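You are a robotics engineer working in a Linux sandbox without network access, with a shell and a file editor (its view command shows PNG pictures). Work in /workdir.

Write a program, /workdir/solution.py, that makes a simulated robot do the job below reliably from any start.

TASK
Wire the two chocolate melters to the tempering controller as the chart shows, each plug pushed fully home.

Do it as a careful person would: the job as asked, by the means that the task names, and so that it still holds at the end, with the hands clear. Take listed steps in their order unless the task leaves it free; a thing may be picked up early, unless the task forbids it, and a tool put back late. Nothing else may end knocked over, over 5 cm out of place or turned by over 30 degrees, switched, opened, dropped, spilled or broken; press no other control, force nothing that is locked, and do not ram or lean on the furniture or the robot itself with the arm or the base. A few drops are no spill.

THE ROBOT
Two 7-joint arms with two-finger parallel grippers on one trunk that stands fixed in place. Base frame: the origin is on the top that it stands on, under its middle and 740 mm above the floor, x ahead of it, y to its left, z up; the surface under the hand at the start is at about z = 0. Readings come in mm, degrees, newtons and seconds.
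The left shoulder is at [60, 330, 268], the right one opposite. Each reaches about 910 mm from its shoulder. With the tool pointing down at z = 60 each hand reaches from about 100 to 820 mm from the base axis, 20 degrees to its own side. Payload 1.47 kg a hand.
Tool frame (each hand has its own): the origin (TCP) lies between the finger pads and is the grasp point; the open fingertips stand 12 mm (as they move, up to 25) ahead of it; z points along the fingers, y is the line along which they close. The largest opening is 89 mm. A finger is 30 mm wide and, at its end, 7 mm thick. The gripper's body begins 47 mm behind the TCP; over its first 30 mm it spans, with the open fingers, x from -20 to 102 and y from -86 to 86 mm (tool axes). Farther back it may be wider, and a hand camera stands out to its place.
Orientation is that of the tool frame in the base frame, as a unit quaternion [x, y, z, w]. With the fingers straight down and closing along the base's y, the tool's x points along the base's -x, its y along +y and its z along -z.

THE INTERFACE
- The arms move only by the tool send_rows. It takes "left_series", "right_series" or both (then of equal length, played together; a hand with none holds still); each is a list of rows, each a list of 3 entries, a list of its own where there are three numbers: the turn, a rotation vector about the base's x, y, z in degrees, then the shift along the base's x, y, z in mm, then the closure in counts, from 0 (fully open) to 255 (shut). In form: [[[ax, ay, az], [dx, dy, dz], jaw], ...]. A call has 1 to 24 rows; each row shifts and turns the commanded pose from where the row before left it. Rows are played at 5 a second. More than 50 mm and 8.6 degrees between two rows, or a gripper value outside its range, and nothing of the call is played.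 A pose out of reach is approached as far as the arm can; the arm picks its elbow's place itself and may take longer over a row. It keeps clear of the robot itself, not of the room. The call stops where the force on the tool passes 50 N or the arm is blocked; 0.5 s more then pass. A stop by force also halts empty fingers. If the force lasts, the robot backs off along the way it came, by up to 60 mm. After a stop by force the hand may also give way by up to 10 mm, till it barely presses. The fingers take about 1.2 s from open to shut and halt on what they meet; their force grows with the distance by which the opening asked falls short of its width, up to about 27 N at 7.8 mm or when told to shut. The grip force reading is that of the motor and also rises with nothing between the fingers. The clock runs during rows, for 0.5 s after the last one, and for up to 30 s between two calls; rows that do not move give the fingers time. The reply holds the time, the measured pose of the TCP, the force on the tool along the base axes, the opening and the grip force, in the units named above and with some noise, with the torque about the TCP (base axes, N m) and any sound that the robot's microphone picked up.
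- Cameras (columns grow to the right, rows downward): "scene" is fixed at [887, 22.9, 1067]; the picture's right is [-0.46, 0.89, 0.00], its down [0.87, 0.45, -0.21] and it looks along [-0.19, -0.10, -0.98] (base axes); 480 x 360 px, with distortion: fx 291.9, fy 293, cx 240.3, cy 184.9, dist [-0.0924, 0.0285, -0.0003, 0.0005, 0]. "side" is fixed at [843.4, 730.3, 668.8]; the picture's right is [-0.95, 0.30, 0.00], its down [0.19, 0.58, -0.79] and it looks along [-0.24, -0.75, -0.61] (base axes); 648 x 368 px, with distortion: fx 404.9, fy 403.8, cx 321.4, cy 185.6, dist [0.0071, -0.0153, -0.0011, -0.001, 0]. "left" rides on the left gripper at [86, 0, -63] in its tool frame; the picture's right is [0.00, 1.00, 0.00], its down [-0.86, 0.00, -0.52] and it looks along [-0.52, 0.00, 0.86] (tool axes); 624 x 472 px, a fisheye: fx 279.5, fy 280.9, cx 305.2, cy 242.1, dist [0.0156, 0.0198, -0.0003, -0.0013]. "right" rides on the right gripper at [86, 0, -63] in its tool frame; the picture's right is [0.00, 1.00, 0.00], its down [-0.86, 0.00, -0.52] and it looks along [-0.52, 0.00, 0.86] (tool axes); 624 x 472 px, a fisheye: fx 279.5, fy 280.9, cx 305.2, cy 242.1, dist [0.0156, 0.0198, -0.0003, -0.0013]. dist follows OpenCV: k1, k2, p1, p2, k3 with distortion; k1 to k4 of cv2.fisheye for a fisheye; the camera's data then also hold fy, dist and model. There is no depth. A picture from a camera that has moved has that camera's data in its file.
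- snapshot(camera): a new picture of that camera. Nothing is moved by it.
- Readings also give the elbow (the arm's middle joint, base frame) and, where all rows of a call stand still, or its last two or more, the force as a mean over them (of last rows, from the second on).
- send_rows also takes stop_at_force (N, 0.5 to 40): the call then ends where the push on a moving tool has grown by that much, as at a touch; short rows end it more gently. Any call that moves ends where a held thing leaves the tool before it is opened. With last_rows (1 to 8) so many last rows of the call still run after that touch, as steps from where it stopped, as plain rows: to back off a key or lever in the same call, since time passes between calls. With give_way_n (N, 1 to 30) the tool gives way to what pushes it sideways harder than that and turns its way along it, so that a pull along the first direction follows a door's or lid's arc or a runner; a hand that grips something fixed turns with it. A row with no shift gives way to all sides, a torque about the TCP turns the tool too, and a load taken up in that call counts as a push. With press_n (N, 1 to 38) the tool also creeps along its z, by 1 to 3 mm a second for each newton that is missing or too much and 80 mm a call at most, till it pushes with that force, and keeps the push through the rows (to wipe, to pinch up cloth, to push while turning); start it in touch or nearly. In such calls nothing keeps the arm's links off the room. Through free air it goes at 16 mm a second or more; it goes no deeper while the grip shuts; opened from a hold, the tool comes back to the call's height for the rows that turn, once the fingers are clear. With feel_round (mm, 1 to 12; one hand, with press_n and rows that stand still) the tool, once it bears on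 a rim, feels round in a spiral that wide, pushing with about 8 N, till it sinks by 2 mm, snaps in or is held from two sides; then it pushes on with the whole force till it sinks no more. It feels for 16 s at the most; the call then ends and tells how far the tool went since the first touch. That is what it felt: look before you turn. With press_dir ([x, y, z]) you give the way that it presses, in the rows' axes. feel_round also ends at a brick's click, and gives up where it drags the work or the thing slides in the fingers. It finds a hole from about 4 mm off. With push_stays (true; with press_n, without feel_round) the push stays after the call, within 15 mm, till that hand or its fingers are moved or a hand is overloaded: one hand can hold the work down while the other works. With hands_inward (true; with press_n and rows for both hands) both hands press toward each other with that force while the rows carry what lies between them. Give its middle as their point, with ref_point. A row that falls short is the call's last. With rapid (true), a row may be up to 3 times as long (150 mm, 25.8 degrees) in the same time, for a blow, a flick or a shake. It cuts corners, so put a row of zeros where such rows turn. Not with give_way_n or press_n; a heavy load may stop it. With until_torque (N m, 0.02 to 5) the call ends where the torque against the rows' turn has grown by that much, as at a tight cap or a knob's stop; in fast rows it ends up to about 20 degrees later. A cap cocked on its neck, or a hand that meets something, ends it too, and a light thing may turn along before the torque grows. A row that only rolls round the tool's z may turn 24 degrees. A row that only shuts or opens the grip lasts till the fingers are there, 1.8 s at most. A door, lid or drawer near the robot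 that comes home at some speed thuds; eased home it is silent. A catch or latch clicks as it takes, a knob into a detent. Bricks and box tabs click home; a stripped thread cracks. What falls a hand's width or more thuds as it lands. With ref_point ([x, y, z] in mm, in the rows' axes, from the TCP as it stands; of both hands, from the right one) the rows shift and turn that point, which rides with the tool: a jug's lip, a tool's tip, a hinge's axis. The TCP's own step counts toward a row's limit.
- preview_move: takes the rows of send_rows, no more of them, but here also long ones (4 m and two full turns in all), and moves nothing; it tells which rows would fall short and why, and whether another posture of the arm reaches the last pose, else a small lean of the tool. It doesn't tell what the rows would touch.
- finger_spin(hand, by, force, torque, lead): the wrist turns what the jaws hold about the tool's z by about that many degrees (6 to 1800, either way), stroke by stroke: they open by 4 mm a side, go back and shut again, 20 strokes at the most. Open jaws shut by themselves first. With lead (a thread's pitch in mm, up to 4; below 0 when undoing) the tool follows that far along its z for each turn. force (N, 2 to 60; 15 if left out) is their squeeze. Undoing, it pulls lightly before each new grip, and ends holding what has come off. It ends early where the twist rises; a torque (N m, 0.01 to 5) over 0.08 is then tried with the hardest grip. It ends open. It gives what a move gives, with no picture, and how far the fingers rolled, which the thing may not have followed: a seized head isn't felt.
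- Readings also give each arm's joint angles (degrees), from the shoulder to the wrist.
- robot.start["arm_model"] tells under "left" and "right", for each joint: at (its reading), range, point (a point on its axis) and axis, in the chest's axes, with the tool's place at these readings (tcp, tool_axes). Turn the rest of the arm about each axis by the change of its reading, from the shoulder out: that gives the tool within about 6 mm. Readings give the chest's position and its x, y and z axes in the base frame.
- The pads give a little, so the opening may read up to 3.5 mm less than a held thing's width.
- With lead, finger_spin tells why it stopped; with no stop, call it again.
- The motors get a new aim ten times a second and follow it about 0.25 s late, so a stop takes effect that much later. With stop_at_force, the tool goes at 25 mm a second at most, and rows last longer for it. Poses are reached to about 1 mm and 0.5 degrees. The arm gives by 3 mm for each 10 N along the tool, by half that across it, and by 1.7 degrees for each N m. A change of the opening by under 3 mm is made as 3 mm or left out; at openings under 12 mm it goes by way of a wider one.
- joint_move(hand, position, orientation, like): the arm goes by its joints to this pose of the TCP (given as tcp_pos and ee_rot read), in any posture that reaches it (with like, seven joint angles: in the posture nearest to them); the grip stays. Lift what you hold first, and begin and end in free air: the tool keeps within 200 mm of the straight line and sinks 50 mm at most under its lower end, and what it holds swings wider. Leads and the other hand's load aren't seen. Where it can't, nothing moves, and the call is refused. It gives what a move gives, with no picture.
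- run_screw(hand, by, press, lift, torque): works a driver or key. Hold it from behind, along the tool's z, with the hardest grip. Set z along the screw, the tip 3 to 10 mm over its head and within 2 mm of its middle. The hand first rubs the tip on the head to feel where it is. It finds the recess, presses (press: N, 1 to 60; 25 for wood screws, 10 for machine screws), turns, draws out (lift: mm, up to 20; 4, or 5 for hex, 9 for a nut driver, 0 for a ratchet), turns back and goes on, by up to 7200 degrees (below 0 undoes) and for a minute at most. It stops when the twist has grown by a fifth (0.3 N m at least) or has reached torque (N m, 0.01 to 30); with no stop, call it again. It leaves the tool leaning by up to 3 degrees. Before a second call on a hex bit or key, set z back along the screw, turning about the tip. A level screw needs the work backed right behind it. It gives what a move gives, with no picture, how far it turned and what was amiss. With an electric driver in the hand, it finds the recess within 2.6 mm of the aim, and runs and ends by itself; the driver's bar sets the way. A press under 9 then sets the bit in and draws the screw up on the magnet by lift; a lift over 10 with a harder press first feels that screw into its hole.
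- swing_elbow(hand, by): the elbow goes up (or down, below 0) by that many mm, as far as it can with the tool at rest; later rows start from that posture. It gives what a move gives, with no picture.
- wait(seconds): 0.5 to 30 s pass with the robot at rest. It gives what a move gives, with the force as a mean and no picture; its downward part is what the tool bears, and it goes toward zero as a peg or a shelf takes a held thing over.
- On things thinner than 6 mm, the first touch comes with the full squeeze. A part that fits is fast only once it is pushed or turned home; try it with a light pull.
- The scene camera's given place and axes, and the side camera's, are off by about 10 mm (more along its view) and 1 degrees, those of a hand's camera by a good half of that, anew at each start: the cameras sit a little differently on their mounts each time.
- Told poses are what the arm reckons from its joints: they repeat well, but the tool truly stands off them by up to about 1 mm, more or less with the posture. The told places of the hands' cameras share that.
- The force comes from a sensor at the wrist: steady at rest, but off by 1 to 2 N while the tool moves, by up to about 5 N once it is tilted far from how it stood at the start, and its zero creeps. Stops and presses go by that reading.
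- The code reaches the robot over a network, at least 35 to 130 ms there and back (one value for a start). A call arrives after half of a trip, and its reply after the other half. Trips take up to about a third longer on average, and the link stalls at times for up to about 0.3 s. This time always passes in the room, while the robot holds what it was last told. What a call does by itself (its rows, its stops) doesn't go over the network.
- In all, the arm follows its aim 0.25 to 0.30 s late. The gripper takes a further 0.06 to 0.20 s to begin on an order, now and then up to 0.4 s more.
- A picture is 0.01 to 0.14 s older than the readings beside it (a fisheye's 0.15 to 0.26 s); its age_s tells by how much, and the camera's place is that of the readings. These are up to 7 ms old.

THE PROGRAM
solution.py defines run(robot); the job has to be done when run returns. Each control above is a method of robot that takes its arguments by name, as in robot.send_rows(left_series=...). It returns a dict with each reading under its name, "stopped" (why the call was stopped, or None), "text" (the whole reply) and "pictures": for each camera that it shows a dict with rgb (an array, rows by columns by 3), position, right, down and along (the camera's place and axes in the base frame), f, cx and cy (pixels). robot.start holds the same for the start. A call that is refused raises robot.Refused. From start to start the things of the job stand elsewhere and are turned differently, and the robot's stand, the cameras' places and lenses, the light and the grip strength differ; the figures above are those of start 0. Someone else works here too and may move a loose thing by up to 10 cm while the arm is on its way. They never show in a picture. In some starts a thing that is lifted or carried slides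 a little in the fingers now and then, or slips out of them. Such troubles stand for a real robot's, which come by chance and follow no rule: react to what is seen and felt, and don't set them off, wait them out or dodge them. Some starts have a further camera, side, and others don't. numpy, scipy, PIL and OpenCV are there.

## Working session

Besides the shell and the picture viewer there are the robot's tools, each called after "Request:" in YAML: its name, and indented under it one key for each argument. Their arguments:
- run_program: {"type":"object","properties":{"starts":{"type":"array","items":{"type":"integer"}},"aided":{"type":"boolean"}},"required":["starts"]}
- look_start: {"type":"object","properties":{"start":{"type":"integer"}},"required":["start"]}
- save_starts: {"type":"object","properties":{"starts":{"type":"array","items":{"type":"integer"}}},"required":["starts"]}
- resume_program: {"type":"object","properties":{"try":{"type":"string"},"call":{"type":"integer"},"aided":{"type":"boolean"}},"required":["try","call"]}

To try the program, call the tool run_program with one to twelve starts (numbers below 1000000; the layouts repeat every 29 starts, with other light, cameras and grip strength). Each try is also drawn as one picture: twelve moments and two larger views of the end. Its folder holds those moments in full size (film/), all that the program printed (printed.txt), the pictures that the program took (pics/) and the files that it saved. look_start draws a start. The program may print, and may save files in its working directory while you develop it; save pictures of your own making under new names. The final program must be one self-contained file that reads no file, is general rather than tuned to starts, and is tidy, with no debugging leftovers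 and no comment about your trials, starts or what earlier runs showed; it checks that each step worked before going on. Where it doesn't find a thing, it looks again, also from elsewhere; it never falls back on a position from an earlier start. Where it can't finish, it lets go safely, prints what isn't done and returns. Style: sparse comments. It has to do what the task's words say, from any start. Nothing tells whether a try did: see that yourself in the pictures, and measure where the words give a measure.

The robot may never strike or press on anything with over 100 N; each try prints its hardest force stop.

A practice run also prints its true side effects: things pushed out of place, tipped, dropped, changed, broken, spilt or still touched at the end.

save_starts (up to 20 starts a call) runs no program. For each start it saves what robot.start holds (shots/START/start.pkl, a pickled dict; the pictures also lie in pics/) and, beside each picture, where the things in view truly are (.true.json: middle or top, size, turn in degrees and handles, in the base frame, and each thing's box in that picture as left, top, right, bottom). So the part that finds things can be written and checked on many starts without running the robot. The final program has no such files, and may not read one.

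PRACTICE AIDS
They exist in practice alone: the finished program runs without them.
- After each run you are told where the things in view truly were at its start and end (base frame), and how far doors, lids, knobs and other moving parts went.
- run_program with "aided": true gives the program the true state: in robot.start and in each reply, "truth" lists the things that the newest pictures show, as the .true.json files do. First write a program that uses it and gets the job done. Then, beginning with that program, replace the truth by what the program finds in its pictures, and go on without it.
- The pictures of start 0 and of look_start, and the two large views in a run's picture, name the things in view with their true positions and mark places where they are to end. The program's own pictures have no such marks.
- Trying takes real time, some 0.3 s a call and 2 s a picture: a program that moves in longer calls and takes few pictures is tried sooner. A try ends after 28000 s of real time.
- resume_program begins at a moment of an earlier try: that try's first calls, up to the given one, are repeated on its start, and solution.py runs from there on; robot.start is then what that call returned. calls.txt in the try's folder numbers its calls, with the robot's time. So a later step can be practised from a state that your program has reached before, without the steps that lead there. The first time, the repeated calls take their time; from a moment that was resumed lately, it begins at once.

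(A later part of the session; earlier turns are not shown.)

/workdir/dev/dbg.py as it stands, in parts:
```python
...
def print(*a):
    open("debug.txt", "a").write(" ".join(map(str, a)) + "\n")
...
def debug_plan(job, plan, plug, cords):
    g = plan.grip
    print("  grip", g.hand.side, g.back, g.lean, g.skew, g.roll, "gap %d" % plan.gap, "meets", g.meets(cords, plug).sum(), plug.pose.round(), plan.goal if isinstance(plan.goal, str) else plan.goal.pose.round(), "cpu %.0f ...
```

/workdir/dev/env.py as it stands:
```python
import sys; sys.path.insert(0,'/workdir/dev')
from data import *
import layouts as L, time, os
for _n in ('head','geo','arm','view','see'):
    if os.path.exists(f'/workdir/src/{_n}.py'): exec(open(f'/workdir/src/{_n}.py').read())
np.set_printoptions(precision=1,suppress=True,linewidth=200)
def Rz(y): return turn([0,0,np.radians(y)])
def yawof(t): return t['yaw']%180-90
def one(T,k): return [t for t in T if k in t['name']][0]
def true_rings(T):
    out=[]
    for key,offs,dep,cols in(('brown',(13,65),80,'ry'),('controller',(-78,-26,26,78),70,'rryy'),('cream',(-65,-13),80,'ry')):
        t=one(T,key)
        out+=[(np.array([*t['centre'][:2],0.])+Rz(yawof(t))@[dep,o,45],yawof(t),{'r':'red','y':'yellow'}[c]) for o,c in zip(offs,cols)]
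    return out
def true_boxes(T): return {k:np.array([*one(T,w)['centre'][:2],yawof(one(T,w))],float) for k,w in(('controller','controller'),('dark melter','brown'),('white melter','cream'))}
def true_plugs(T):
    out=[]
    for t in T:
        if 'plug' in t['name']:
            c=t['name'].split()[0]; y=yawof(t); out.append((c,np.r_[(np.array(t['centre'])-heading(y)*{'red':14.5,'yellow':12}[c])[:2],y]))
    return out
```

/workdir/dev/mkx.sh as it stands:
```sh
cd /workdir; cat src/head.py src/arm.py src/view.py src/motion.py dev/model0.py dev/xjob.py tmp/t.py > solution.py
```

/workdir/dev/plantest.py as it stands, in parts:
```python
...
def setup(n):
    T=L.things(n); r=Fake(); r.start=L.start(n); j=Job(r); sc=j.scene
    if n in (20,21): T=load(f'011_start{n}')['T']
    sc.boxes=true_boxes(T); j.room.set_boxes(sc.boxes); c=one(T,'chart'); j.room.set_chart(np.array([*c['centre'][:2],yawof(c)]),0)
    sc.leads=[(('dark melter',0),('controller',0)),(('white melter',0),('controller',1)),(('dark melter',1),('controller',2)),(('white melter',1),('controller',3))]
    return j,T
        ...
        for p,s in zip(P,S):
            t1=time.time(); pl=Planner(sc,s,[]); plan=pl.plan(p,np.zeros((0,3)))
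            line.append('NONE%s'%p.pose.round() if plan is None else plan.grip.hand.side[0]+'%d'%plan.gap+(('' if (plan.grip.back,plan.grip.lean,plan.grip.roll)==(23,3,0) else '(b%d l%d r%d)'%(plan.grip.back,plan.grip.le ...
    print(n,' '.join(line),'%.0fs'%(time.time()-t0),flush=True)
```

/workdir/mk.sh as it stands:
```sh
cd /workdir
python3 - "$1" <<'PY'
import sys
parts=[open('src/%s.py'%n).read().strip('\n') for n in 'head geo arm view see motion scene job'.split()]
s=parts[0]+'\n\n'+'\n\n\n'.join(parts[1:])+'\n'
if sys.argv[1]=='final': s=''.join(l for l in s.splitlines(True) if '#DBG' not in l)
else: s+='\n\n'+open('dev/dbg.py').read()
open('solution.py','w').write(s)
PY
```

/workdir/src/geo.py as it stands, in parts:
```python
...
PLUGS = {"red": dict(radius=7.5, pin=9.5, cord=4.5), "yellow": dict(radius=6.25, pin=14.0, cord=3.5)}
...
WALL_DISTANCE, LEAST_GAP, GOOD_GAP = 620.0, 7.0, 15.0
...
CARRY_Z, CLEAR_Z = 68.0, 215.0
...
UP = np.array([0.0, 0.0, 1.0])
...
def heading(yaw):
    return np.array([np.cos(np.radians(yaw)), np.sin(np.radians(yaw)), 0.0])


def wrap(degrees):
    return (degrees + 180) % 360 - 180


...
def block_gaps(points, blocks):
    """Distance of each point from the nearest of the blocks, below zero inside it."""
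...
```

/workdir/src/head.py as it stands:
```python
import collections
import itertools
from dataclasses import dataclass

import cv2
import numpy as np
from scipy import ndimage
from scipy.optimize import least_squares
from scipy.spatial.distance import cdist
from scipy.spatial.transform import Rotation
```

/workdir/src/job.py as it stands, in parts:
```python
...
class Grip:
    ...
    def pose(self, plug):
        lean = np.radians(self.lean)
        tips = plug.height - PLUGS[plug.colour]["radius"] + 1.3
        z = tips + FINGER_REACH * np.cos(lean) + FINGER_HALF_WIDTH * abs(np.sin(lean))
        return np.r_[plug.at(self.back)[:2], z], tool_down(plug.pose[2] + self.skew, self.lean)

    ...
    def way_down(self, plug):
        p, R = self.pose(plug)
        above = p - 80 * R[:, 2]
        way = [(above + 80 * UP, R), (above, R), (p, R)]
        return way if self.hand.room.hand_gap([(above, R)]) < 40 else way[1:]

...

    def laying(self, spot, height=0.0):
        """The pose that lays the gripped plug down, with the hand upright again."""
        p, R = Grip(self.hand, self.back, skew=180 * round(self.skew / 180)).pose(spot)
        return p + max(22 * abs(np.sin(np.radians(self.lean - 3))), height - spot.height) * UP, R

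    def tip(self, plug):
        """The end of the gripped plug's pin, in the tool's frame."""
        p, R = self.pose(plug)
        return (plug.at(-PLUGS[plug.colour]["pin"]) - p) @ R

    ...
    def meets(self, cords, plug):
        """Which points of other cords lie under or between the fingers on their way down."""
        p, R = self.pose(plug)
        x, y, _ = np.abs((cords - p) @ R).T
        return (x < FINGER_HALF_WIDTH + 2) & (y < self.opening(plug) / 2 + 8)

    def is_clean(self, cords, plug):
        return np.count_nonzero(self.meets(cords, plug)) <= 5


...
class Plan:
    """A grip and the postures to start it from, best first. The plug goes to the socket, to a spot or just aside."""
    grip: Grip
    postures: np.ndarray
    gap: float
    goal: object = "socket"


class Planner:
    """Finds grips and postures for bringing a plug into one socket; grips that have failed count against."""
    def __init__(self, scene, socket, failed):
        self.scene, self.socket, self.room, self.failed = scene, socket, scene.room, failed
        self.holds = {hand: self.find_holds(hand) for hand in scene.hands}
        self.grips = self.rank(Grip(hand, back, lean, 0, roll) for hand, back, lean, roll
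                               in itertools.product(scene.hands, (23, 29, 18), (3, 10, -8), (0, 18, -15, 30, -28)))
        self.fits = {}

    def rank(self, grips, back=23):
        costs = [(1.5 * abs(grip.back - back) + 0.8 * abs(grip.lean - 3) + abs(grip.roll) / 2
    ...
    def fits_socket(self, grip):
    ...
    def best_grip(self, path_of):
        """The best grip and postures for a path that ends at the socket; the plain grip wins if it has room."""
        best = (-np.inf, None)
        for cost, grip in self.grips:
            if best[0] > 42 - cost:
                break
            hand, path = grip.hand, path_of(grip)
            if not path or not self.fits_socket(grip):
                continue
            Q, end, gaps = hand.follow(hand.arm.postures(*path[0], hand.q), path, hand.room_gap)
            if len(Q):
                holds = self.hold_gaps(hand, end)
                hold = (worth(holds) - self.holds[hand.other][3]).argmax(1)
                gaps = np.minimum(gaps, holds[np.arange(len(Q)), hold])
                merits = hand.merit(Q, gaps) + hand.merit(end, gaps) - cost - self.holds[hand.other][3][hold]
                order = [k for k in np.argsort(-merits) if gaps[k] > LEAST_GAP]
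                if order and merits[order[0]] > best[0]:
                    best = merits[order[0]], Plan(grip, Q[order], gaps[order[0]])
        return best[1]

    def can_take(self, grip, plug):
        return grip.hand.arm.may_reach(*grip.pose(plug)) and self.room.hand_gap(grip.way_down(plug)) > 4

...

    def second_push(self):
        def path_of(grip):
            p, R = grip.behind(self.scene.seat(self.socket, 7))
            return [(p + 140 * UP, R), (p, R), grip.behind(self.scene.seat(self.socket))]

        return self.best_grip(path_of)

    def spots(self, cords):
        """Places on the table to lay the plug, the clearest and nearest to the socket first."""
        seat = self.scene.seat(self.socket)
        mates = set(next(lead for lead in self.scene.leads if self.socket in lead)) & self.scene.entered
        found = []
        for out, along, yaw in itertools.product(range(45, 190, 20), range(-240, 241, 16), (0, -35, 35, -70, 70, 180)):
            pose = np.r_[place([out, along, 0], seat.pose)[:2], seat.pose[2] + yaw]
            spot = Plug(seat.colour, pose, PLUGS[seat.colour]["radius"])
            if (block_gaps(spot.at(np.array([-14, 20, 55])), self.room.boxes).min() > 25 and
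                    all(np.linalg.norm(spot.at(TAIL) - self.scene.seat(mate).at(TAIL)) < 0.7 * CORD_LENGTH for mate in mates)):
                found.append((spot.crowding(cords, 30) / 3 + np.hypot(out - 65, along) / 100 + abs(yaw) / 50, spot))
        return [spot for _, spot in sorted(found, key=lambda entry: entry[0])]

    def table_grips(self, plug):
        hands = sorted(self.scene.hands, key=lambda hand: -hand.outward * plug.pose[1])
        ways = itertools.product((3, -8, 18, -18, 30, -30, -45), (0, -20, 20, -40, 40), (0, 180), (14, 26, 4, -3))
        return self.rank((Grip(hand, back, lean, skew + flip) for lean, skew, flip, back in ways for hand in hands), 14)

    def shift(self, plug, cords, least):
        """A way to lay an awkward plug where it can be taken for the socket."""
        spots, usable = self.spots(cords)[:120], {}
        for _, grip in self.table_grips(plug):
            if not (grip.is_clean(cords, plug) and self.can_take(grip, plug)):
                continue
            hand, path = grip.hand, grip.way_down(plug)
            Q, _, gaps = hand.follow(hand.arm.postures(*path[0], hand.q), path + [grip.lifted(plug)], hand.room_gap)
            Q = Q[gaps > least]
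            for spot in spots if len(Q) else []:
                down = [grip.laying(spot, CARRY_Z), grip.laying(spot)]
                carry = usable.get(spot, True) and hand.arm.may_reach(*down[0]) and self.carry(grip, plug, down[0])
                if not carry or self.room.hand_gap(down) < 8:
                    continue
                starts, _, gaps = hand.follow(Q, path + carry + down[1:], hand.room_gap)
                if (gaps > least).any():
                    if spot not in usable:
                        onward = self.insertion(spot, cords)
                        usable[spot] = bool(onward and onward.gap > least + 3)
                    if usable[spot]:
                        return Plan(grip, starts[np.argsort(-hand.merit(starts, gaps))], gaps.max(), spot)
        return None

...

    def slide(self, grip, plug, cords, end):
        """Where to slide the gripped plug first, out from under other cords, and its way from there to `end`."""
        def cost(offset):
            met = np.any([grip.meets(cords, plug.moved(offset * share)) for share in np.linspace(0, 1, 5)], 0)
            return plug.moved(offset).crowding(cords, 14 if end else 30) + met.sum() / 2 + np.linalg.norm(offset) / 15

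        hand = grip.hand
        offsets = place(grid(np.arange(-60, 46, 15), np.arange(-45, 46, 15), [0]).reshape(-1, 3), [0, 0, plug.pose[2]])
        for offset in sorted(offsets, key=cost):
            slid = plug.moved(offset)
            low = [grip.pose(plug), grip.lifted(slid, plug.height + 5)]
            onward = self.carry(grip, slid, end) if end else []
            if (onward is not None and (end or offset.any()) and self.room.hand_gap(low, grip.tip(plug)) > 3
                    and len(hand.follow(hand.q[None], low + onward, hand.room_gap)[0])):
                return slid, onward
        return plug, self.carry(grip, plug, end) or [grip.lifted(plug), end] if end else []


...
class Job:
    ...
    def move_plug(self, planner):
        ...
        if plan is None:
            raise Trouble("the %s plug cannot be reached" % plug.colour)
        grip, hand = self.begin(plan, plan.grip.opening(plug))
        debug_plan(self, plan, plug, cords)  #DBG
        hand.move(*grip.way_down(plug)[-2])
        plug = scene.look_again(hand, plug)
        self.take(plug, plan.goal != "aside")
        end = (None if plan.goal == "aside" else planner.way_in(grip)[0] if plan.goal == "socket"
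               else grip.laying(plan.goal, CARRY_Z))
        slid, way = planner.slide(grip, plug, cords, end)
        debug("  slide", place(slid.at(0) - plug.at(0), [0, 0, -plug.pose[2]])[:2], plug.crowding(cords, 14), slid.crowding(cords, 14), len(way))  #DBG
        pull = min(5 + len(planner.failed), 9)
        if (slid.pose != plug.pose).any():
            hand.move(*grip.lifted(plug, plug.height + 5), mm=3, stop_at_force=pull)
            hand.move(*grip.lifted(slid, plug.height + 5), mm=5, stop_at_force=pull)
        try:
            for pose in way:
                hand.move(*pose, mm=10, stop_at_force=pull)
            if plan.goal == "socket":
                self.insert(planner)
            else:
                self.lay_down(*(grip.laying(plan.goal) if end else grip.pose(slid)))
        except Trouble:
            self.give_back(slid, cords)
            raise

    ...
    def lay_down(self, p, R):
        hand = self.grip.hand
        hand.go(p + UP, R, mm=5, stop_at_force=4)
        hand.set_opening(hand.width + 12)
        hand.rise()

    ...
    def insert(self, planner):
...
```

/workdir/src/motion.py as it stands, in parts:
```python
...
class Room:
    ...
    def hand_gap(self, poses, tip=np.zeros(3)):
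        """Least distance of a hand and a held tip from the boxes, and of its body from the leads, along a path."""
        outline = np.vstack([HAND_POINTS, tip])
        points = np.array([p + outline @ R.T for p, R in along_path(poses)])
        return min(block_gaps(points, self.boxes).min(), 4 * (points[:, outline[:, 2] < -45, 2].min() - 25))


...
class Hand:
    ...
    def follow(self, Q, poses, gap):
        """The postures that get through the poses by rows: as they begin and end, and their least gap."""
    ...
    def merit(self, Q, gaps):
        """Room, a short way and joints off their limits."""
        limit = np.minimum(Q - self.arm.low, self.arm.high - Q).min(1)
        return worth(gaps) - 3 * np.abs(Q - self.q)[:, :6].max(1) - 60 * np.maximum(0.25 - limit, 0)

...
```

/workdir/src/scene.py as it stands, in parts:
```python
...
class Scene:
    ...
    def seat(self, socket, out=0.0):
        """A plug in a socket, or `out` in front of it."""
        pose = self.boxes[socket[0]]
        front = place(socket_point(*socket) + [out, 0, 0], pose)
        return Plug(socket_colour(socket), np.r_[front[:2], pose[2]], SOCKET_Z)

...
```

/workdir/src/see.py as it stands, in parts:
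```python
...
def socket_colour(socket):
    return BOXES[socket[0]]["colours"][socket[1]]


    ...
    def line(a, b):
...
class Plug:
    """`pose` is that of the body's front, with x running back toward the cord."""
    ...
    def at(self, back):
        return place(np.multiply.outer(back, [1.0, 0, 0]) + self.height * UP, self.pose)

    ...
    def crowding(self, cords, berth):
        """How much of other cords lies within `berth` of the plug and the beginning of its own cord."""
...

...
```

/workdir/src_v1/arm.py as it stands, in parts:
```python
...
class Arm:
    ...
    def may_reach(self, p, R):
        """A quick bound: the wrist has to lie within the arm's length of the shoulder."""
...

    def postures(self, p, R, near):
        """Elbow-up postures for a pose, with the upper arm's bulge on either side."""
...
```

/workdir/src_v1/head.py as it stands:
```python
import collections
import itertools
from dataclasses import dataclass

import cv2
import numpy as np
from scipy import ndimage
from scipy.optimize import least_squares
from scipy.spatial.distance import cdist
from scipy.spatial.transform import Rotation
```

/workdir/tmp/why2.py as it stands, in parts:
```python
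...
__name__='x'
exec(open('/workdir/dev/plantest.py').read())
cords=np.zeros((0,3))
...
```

```bash
cd /workdir; python3 - <<'E'
s=open('src/job.py').read()
a=s.index("    def laying(self, spot"); b=s.index("    def tip(self")
s=s[:a]+s[b:]
s=s.replace('''first. The plug goes to the socket, to a spot or just aside."""''','''first. The plug goes to the socket, aside, or down at a pose."""''')
s=s.replace('''        self.fits = {}

''','''        self.fits, self.reaches = {}, {}

''')
a=s.index("    def can_take(self"); b=s.index("    def second_push")
s=s[:a]+'''    def takes(self, grip, plug):
        """The postures over a plug from which the hand gets down to it, the roomiest first, and their gaps."""
        key, hand, path = (replace(grip, roll=0), plug), grip.hand, grip.way_down(plug)
        if key not in self.reaches:
            Q, gaps = np.zeros((0, 7)), np.zeros(0)
            if hand.arm.may_reach(*path[-1]) and self.room.hand_gap(path) > 4:
                Q, _, gaps = hand.follow(hand.arm.postures(*path[0], hand.q), path, hand.room_gap)
            self.reaches[key] = Q, gaps
        return self.reaches[key]

    def insertion(self, plug, cords):
        def path_of(grip):
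            if grip.is_clean(cords, plug) and len(self.takes(grip, plug)[0]):
                way_in = self.way_in(grip)
                carry = self.carry(grip, plug, way_in[0])
                return carry and grip.way_down(plug) + carry + way_in[1:]

        return self.best_grip(path_of)

'''+s[b:]
s=s.replace('''            hand, path = grip.hand, path_of(grip)
            if not path or not self.fits_socket(grip):
                continue
''','''            hand, path = grip.hand, self.fits_socket(grip) and path_of(grip)
            if not path:
                continue
''')
s=s.replace('''itertools.product(range(45, 190, 20), range(-240, 241, 16), (0, -35, 35, -70, 70, 180))''','''itertools.product(range(-15, 190, 20), range(-240, 241, 20), (0, -35, 35, -70, 70, 180))''')
s=s.replace('''            if (block_gaps(spot.at(np.array([-14, 20, 55])), self.room.boxes).min() > 25 and
''','''            if (block_gaps(spot.at(np.array([0, 20, 55])), self.room.boxes).min() > 30 and
''')
s=s.replace("np.hypot(out - 65, along) / 100","np.hypot(2 * (out - 50), along) / 100")
a=s.index("    def shift(self"); b=s.index("    def slide(self")
s=s[:a]+'''    def shift(self, plug, cords, spots, least, serves):
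        """A way to lay an awkward plug on a spot that serves. Taken askew, it comes to lie along the fingers."""
        for _, grip in self.table_grips(plug):
            if not (grip.is_clean(cords, plug) and (self.takes(grip, plug)[1] > least).any()):
                continue
            hand = grip.hand
            for spot, lean in itertools.product(spots, dict.fromkeys((grip.lean, 3))):
                laying = replace(grip, lean=lean, skew=180 * round(grip.skew / 180))
                p, R = laying.pose(spot)
                down = p + 22 * abs(np.sin(np.radians(grip.lean - lean))) * UP, R
                carry = ((self.takes(laying, spot)[1] > least).any() and self.room.hand_gap([down]) > 8 and serves(spot)
                         and self.carry(grip, plug, (down[0] + (CARRY_Z - spot.height) * UP, R)))
                if carry:
                    Q, _, gaps = hand.follow(self.takes(grip, plug)[0], grip.way_down(plug) + carry + [down], hand.room_gap)
                    if (gaps > least).any():
                        return Plan(grip, Q[np.argsort(-hand.merit(Q, gaps))], gaps.max(), down)
        return None

    def nudge(self, plug, cords):
        """A grip, however close to other cords, for sliding the plug a little way along the table."""
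        grips = [(cost + np.count_nonzero(grip.meets(cords, plug)), grip) for cost, grip in self.table_grips(plug)]
        for _, grip in sorted(grips, key=lambda entry: entry[0]):
            Q, gaps = self.takes(grip, plug)
            if len(Q):
                return Plan(grip, Q[np.argsort(-grip.hand.merit(Q, gaps))], gaps.max(), "aside")
        return None

    def plan(self, plug, cords):
        """Straight to the socket if that has room; else to a spot from which it has, or at least nearer to one."""
        @functools.cache
        def onward_gap(spot):
            onward = self.insertion(spot, cords)
            return onward.gap if onward else 0

        direct = self.insertion(plug, cords)
        if direct and direct.gap > GOOD_GAP:
            return direct
        spots = self.spots(cords)
        plan = (self.shift(plug, cords, spots[:120], GOOD_GAP, lambda spot: onward_gap(spot) > GOOD_GAP + 3) or direct
                or self.shift(plug, cords, spots[:120], LEAST_GAP, lambda spot: onward_gap(spot) > LEAST_GAP + 3))
        goal = None if plan else next((spot for spot in spots[:300] if onward_gap(spot) > LEAST_GAP + 3), None)
        if goal:
            def away(spot):
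                return np.linalg.norm(spot.at(0) - goal.at(0)) + abs(wrap(spot.pose[2] - goal.pose[2]))

            nearer = sorted((spot for spot in spots if away(spot) < 0.7 * away(plug)),
                            key=lambda spot: away(spot) + 30 * spot.crowding(cords, 30))
            plan = self.shift(plug, cords, nearer[:150], LEAST_GAP, bool)
        return plan or self.nudge(plug, cords)

'''+s[b:]
s=s.replace('''               else grip.laying(plan.goal, CARRY_Z))''','''               else (plan.goal[0] + (CARRY_Z - plug.height) * UP, plan.goal[1]))''')
s=s.replace("self.lay_down(*(grip.laying(plan.goal) if end else grip.pose(slid)))","self.lay_down(*(plan.goal if end else grip.pose(slid)))")
open('src/job.py','w').write(s)
s=open('src/head.py').read()
s=s.replace("import itertools\nfrom dataclasses import dataclass","import functools\nimport itertools\nfrom dataclasses import dataclass, replace")
open('src/head.py','w').write(s)
s=open('dev/dbg.py').read()
s=s.replace("plan.goal.pose.round()","plan.goal[0].round()")
open('dev/dbg.py','w').write(s)
s=open('dev/plantest.py').read()
a=s.index("            t1=time.time()"); b=s.index("    print(n,")
s=s[:a]+'''            t1=time.time(); txt=''
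            for hop in range(5):
                pl=Planner(sc,s,[]); plan=pl.plan(p,np.zeros((0,3)))
                if plan is None: txt+='NONE%s'%p.pose.round(); break
                g=plan.grip; txt+=g.hand.side[0]+'%d'%plan.gap
                if plan.goal=='socket': txt+='' if (g.back,g.lean,g.roll)==(23,3,0) else '(b%d l%d r%d)'%(g.back,g.lean,g.roll); break
                if plan.goal=='aside': txt+='ASIDE%s'%p.pose.round(); break
                pp,R=plan.goal; yaw=wrap(np.degrees(np.arctan2(R[1,0],R[0,0]))-180*round(g.skew/180))
                q=Plug(col,np.r_[(pp-g.back*heading(yaw))[:2],yaw],p.height)
                txt+='[%d,%d:l%d s%d->%d,%d,%d]'%(*p.pose[:2],g.lean,g.skew,*q.pose); p=q
            line.append(txt+('{%.0fs}'%(time.time()-t1) if time.time()-t1>8 else ''))
'''+s[b:]
open('dev/plantest.py','w').write(s)
E
python3 --version
bash mk.sh dev; export OMP_NUM_THREADS=1 OPENBLAS_NUM_THREADS=1
(timeout 570 python3 dev/plantest.py 2 4 0 1 5 6 7 8 9 10 11 12 13 14 16 > tmp/p0.txt 2>&1 &) ; timeout 570 python3 dev/plantest.py 3 24 27 26 15 17 18 19 20 21 22 23 25 28 > tmp/p1.txt 2>&1; cat tmp/p0.txt tmp/p1.txt
```

```text
Python 3.13.15
2 r21 r16[719,-179:l-30 s20->635,-83,70]l25{28s} l32[623,-150:l-18 s-20->595,-51,0]l47{9s} l22 l48(b29 l10 r30) l45 l46 l25 47s
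4 r37 r37 r37 r40(b23 l3 r18) r52[633,117:l-8 s0->568,-95,6]r33(b23 l10 r0) r62[542,198:l18 s-40->545,101,0]r37 l32[592,262:l-18 s180->545,113,35]r22{14s} l24 32s
0 r36 r32(b23 l10 r0) r27(b23 l-8 r0) l62[610,81:l-8 s0->565,146,0]l31 r19 l48(b23 l3 r18) l44 l29 18s
1 r32 r28(b23 l3 r-15) r33 r25(b23 l3 r18) r23 r22 l53[719,194:l-8 s0->547,72,-1]r25(b23 l3 r18) l33 16s
5 r34(b23 l10 r0) r30 r36(b23 l3 r18) r15(b23 l3 r30) r23[595,-16:l-8 s0->564,-194,9]r26(b23 l10 r0) l40(b23 l3 r18) l26 l44 20s
6 r32 r22(b29 l3 r-15) r34(b23 l3 r18) l16[635,-54:l-8 s0->569,135,-7]l26(b23 l10 r0) r22 l35 l34 l25 18s
7 r30 r31(b23 l10 r0) r42(b23 l3 r18) l15[652,-58:l-18 s0->570,133,-12]l34(b23 l10 r0) l17[622,0:l-8 s0->556,-67,4]r25 l36 l32 l29 19s
8 r23 r30(b23 l10 r0) r30 l25[687,-7:l-8 s0->634,84,-3]l24 r27[713,-102:l-8 s0->622,-226,5]r27(b23 l10 r0) l22 l21(b23 l3 r-15) l35 20s
9 r33 r36 r32 r44(b23 l10 r30) r50[617,99:l-8 s0->579,-86,5]r39(b23 l10 r0) l19 l29 l22 19s
10 r25 r30 r33 r19(b23 l10 r30) r15[652,74:l-8 s0->567,-143,1]r22 l43(b23 l3 r18) l43 l24 19s
11 r27 r36 r39 r24(b23 l3 r18) r21 l33(b23 l3 r18) l47[566,213:l18 s0->570,78,5]r23(b23 l3 r18) l46 18s
12 r27 r23(b29 l10 r0) r32(b23 l3 r18) l30(b23 l10 r0) l34(b23 l3 r18) l30(b23 l-8 r0) l30(b23 l3 r-15) l29 15s
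13 r28 r27 r53[651,-114:l-8 s0->574,-82,0]l23 l21 l15[661,-13:l3 s0->568,-95,3]r25(b23 l10 r0) l30 l36 l42 22s
14 r33 r15(b23 l3 r-15) l21 l41 l23(b23 l3 r18) l26 l26(b23 l3 r-15) l70[758,288:l-8 s0->587,259,6]l38 19s
16 r26 l48[600,-171:l30 s40->545,-83,0]l34(b23 l3 r18){17s} l37 l36(b23 l10 r0) l25(b23 l3 r18) l37 l37 l31 29s
3 r25 r20ASIDE[ 599. -401.   15.]{26s} l15[628,-177:l-18 s-20->589,-100,5]l46(b23 l3 r18){13s} l34 l89ASIDE[646. -61.  -5.]{58s} l50 l44(b23 l3 r-15) l32 105s
24 r28(b23 l10 r18) r17[566,-254:l-30 s160->558,-94,-40]l33(b23 l3 r18){36s} r19[606,-212:l-8 s180->575,-124,-40]l38(b23 l-8 r0) l70[632,-64:l-8 s0->568,132,-9]l28(b23 l10 r0) l47(b23 l3 r18) l40 l42 l31 55s
27 r27 r50 r51(b23 l3 r18) r8[621,-73:l-8 s0->549,17,1]l17{31s} r39[631,-7:l-30 s40->565,-196,0]r27{11s} l23(b23 l10 r18) l57[604,202:l18 s0->554,28,34]l19(b23 l3 r-15){20s} l41 74s
26 r27 r17(b23 l-8 r18) r24(b23 l3 r18) l20 l14[612,-22:l-18 s0->621,-186,1]r15[621,-186:l3 s20->562,-247,1]r27{25s} l40 l38 l40 39s
15 r29 r35 r26 r18[599,38:l3 s0->556,121,-2]l30 r26 l36 l33 l29 17s
17 r25(b23 l10 r0) r37 r37 l17[623,-10:l-18 s-20->626,105,26]l18{54s} l16[645,51:l-8 s0->587,29,4]r18 l15[740,150:l-18 s-40->592,85,4]l19{30s} l15(b29 l3 r-15) l26 97s
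18 r35 r49 r41 r44 r39 r40[692,96:l-18 s0->572,-13,-4]r45 r41[627,151:l-18 s0->576,38,-4]r45 l18 21s
19 r25 r32(b23 l10 r0) r28 l28 l26(b23 l3 r30) l37 l31(b23 l10 r0) l34 14s
20 r42 r44 r35 r20(b29 l3 r30) l35[671,-14:l-8 s0->664,-87,-17]r42 l35 l37[774,191:l-8 s0->598,58,1]l29(b23 l3 r-15) l41 20s
21 r28 r16[745,-289:l3 s0->612,-141,-5]r30(b23 l3 r-15) r29 r16[617,-105:l3 s0->615,56,0]l27 r22[693,-38:l-8 s0->656,-244,-1]r37 l27(b23 l3 r18) l28(b23 l3 r18) l30 19s
22 r26 r28(b23 l10 r0) r31(b23 l-8 r0) l67[622,36:l-8 s-40->574,239,-13]l29(b23 l10 r0) r15[643,100:l-30 s0->564,-151,0]r27 l31 l25 l23 24s
23 r35 r46(b23 l3 r-15) r45 r43(b23 l3 r18) r39 l30(b23 l3 r18) l19(b29 l3 r0) l39 16s
25 r15[729,-190:l3 s0->570,-123,8]r26(b23 l10 r0) r18 r35 l29(b23 l10 r0) r19[587,61:l3 s0->563,-72,8]r24(b23 l10 r0) l37 l37 l41(b23 l10 r0) 19s
28 r23 r60[608,-219:l3 s0->536,-102,1]l25(b23 l3 r18) r30(b23 l3 r18) l23 l27(b23 l3 r30) l29 l29(b23 l3 r-15) l31 16s
```

```bash
cd /workdir; cat > tmp/why3.py <<'E'
import sys; sys.path.insert(0,'/workdir/dev')
__name__='x'
exec(open('/workdir/dev/plantest.py').read())
cords=np.zeros((0,3))
for n,s,pose in ((3,('controller',0),[599,-401,15]),(3,('dark melter',1),[646,-61,-5])):
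    j,T=setup(n); sc=j.scene
    print([(c,q.round()) for c,q in true_plugs(T)])
    pl=Planner(sc,s,[]); col=socket_colour(s); plug=Plug(col,np.array(pose,float),PLUGS[col]['radius'])
    print('==',n,s,sc.seat(s).pose,pose)
    spots=pl.spots(cords)
    ok=[]
    for k,sp in enumerate(spots[:400]):
        o=pl.insertion(sp,cords)
        if o: ok.append('%d%s:%s'%(k,sp.pose.round().astype(int),(o.grip.hand.side[0]+'%d'%o.gap)))
    print(len(spots),' '.join(ok[:50]))
    out=[]
    for c,g in pl.table_grips(plug):
        Q,gaps=pl.takes(g,plug)
        if len(Q): out.append('%s b%d l%d s%d n%d g%d'%(g.hand.side[0],g.back,g.lean,g.skew,len(Q),gaps.max()))
    print(' | '.join(out[:40]))
E
export OMP_NUM_THREADS=1 OPENBLAS_NUM_THREADS=1; python3 tmp/why3.py
```

```text
[('red', array([ 629., -178.,    7.])), ('red', array([610., -29.,   6.])), ('yellow', array([644., 133.,  35.])), ('yellow', array([557., 255.,  35.])), ('red', array([ 638., -546.,   15.])), ('red', array([ 599., -401.,   15.])), ('yellow', array([646., -61.,  -5.])), ('yellow', array([659.,  88.,  -5.]))]
== 3 ('controller', 0) [ 552.5 -195.6    5. ] [599, -401, 15]
1172 3[ 617 -190    5]:r11 4[ 619 -210    5]:r10 5[ 616 -170    5]:r13 8[ 621 -230    5]:r10 9[ 614 -150    5]:r11 12[ 623 -250    5]:r8 13[ 612 -130    5]:r10 18[ 597 -192   40]:r7 24[ 610 -110    5]:r10 30[ 596 -172   40]:r7 31[ 617 -190  -30]:r12 32[ 617 -190   40]:r11 34[589 -92   5]:l34 36[609 -90   5]:r10 37[ 619 -210  -30]:r11 38[ 619 -210   40]:r10 39[ 616 -170  -30]:r13 40[ 616 -170   40]:r11 46[ 594 -152  -30]:r7 52[ 621 -230  -30]:r9 53[ 621 -230   40]:r8 54[ 614 -150  -30]:r10 55[ 614 -150   40]:r11 57[587 -72   5]:l34 61[607 -70   5]:l34 66[ 592 -132  -30]:r7 67[ 592 -132   40]:l34 70[ 623 -250  -30]:r8 71[ 623 -250   40]:r7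 72[ 612 -130  -30]:r9 73[ 612 -130   40]:r10 78[ 610 -331    5]:r7 79[585 -52   5]:l34 85[605 -50   5]:l34 95[ 590 -112   40]:l34 104[ 624 -270  -30]:r7 106[ 610 -110  -30]:r9 107[ 610 -110   40]:l34 109[625 -49   5]:l34 110[ 611 -351    5]:r7 111[583 -32   5]:l34 123[603 -31   5]:l34 134[589 -92  40]:l34 136[ 626 -290   40]:r8 137[609 -90 -30]:r9 138[609 -90  40]:l34 140[623 -29   5]:l34 141[ 619 -210  -65]:r8 144[ 616 -170   75]:l43 153[ 613 -371    5]:r11
r b26 l3 s0 n3 g20 | r b14 l3 s-20 n4 g20 | r b26 l3 s-20 n3 g17 | r b26 l3 s20 n4 g28 | r b26 l3 s-40 n3 g12 | r b26 l3 s40 n4 g35 | r b4 l18 s-40 n1 g7 | r b-3 l18 s-40 n2 g11
[('red', array([ 629., -178.,    7.])), ('red', array([610., -29.,   6.])), ('yellow', array([644., 133.,  35.])), ('yellow', array([557., 255.,  35.])), ('red', array([ 638., -546.,   15.])), ('red', array([ 599., -401.,   15.])), ('yellow', array([646., -61.,  -5.])), ('yellow', array([659.,  88.,  -5.]))]
== 3 ('dark melter', 1) [ 559.3 -298.2   -5. ] [646, -61, -5]
1290 10[ 599 -362   -5]:r10 17[ 589 -241   -5]:r7 20[ 597 -382   -5]:r10 24[ 617 -384   -5]:r9 32[ 591 -221   -5]:r7 35[ 595 -402   -5]:r11 37[ 615 -404   -5]:r10 46[ 601 -342  -40]:r10 47[ 601 -342   30]:r10 50[ 593 -201   -5]:r7 59[ 594 -422   -5]:r11 61[ 635 -405   -5]:r7 63[ 614 -423   -5]:r11 68[ 599 -362  -40]:r12 69[ 599 -362   30]:r11 75[ 619 -364   30]:r8 78[ 633 -425   -5]:r10 82[ 592 -442   -5]:r19 88[ 612 -443   -5]:r11 91[ 589 -241   30]:r9 98[ 597 -382  -40]:r12 99[ 597 -382   30]:r11 110[ 617 -384  -40]:r7 111[ 617 -384   30]:r10 114[ 632 -445   -5]:r10 116[ 590 -462   -5]:r22 127[ 606 -282   65]:r7 128[ 610 -463   -5]:r11 133[ 591 -221   30]:r9 139[ 595 -402  -40]:r12 140[ 595 -402   30]:r11 143[ 615 -404  -40]:r10 144[ 615 -404   30]:r10 147[ 630 -465   -5]:r11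 149[ 622 -324  -75]:r7 150[ 622 -324   65]:r11 154[ 637 -385   30]:r8 157[ 652 -447   -5]:r8 161[ 588 -481   -5]:r25 169[ 593 -201  -40]:r9 170[ 593 -201   30]:r8 175[ 608 -483   -5]:r12 177[ 578 -139   -5]:r10 178[ 568 -480   -5]:r26 184[ 621 -344  -75]:r8 185[ 621 -344   65]:r11 189[ 594 -422  -40]:r20 190[ 594 -422   30]:r12 196[ 635 -405   30]:r10 201[ 628 -485   -5]:r11
l b14 l-8 s0 n8 g89 | l b14 l-18 s0 n8 g67 | l b4 l-8 s0 n8 g82 | r b14 l-30 s0 n1 g7 | l b14 l-30 s0 n8 g39 | l b26 l-8 s0 n8 g87 | l b14 l-8 s-20 n10 g86 | l b14 l-8 s20 n8 g85 | r b4 l-18 s0 n1 g8 | l b4 l-18 s0 n8 g61 | l b-3 l-8 s0 n8 g78 | l b26 l-18 s0 n8 g71 | l b14 l-18 s-20 n10 g60 | l b14 l-18 s20 n7 g67 | r b-3 l-18 s0 n2 g11 | l b-3 l-18 s0 n10 g58 | l b4 l-8 s-20 n10 g79 | l b4 l-8 s20 n8 g83 | l b26 l-30 s0 n8 g43 | l b-3 l3 s20 n8 g69 | l b14 l-30 s-20 n11 g28 | r b14 l-30 s20 n4 g10 | l b14 l-30 s20 n5 g39 | l b26 l-8 s-20 n10 g91 | l b26 l-8 s20 n8 g74 | l b14 l-8 s-40 n11 g86 | l b14 l-8 s40 n7 g72 | l b4 l-18 s-20 n11 g54 | r b4 l-18 s20 n1 g8 | l b4 l-18 s20 n7 g61 | l b26 l3 s180 n13 g88 | l b-3 l-8 s-20 n10 g74 | l b-3 l-8 s20 n8 g78 | l b26 l-18 s-20 n10 g66 | l b26 l-18 s20 n7 g74 | l b14 l3 s160 n3 g44 | l b4 l3 s40 n8 g67 | l b14 l-18 s-40 n12 g60 | l b14 l-18 s40 n6 g70 | l b-3 l-18 s-20 n11 g50
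```

View /workdir/shots/3/pics/000_scene.png

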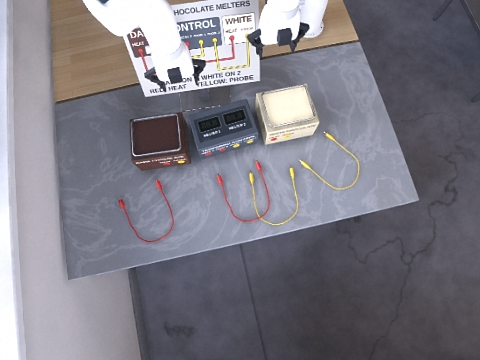

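```bash
cd /workdir; python3 - <<'E'
s=open('src/job.py').read()
s=s.replace("dict.fromkeys((grip.lean, 3))","dict.fromkeys((grip.lean, 3, -8, -18))")
s=s.replace('''                carry = ((self.takes(laying, spot)[1] > least).any() and self.room.hand_gap([down]) > 8 and serves(spot)
                         and self.carry(grip, plug, (down[0] + (CARRY_Z - spot.height) * UP, R)))
''','''                carry = (serves(spot) and (self.takes(laying, spot)[1] > least).any() and self.room.hand_gap([down]) > 8
                         and self.carry(grip, plug, (down[0] + (CARRY_Z - spot.height) * UP, R)))
''')
s=s.replace('''            def away(spot):
                return np.linalg.norm(spot.at(0) - goal.at(0)) + abs(wrap(spot.pose[2] - goal.pose[2]))

            nearer = sorted((spot for spot in spots if away(spot) < 0.7 * away(plug)),
                            key=lambda spot: away(spot) + 30 * spot.crowding(cords, 30))
            plan = self.shift(plug, cords, nearer[:150], LEAST_GAP, bool)
''','''            away = {spot: np.linalg.norm(spot.at(0) - goal.at(0)) + 30 * spot.crowding(cords, 30)
                    for spot in spots if spot.pose[2] == goal.pose[2]}
            nearer = 0.7 * np.linalg.norm(plug.at(0) - goal.at(0))
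            plan = self.shift(plug, cords, sorted(away, key=away.get), LEAST_GAP, lambda spot: away[spot] < nearer)
''')
open('src/job.py','w').write(s)
E
bash mk.sh dev; export OMP_NUM_THREADS=1 OPENBLAS_NUM_THREADS=1
(timeout 570 python3 dev/plantest.py 2 4 17 26 16 > tmp/p0.txt 2>&1 &) ; timeout 570 python3 dev/plantest.py 3 24 27  > tmp/p1.txt 2>&1; cat tmp/p0.txt tmp/p1.txt
```

```text
2 r21 r7[719,-179:l18 s140->675,-143,0]l15[675,-143:l-30 s0->595,-83,0]l25{44s} l32[623,-150:l-18 s-20->595,-51,0]l47{24s} l22 l48(b29 l10 r30) l45 l46 l25 79s
4 r37 r37 r37 r40(b23 l3 r18) r52[633,117:l-8 s0->568,-95,6]r33(b23 l10 r0) r62[542,198:l18 s-40->545,101,0]r37 l23[592,262:l-18 s180->565,133,0]r22{27s} l24 47s
17 r25(b23 l10 r0) r37 r37 l17[623,-10:l-18 s-20->626,105,26]l18{61s} l16[645,51:l-8 s0->587,29,4]r18{27s} l15[740,150:l-30 s-20->613,67,4]l22(b23 l-8 r0){11s} l15(b29 l3 r-15) l26 108s
26 r27 r17(b23 l-8 r18) r24(b23 l3 r18) l20 l19[612,-22:l3 s0->601,-186,1]r16[601,-186:l3 s20->562,-247,1]r27{49s} l40 l38 l40 62s
16 r26 l48[600,-171:l30 s40->545,-83,0]l34(b23 l3 r18){32s} l37 l36(b23 l10 r0) l25(b23 l3 r18) l37 l37 l31 44s
3 r25 r7[598,-400:l18 s-40->665,-286,5]r7[665,-286:l-18 s0->617,-189,5]l36[617,-189:l-18 s-40->588,-92,5]l34(b23 l3 r18){99s} l15[628,-177:l-18 s-20->612,-138,5]l25(b23 l-8 r0){28s} l34 l21[646,-60:l-8 s0->636,-164,-5]r13[636,-164:l-18 s0->589,-240,-5]r7{83s} l50 l44(b23 l3 r-15) l32 218s
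24 r28(b23 l10 r18) r17[566,-254:l-30 s160->558,-94,-40]l33(b23 l3 r18){32s} r19[606,-212:l-8 s180->557,-102,-40]l32{13s} l70[632,-64:l-8 s0->568,132,-9]l28(b23 l10 r0) l47(b23 l3 r18) l40 l42 l31 57s
27 r27 r50 r51(b23 l3 r18) r8[621,-73:l-8 s0->549,17,1]l17{49s} r39[631,-7:l-30 s40->565,-196,0]r27{28s} l23(b23 l10 r18) l57[604,202:l18 s0->554,28,34]l19(b23 l3 r-15){36s} l41 125s
```

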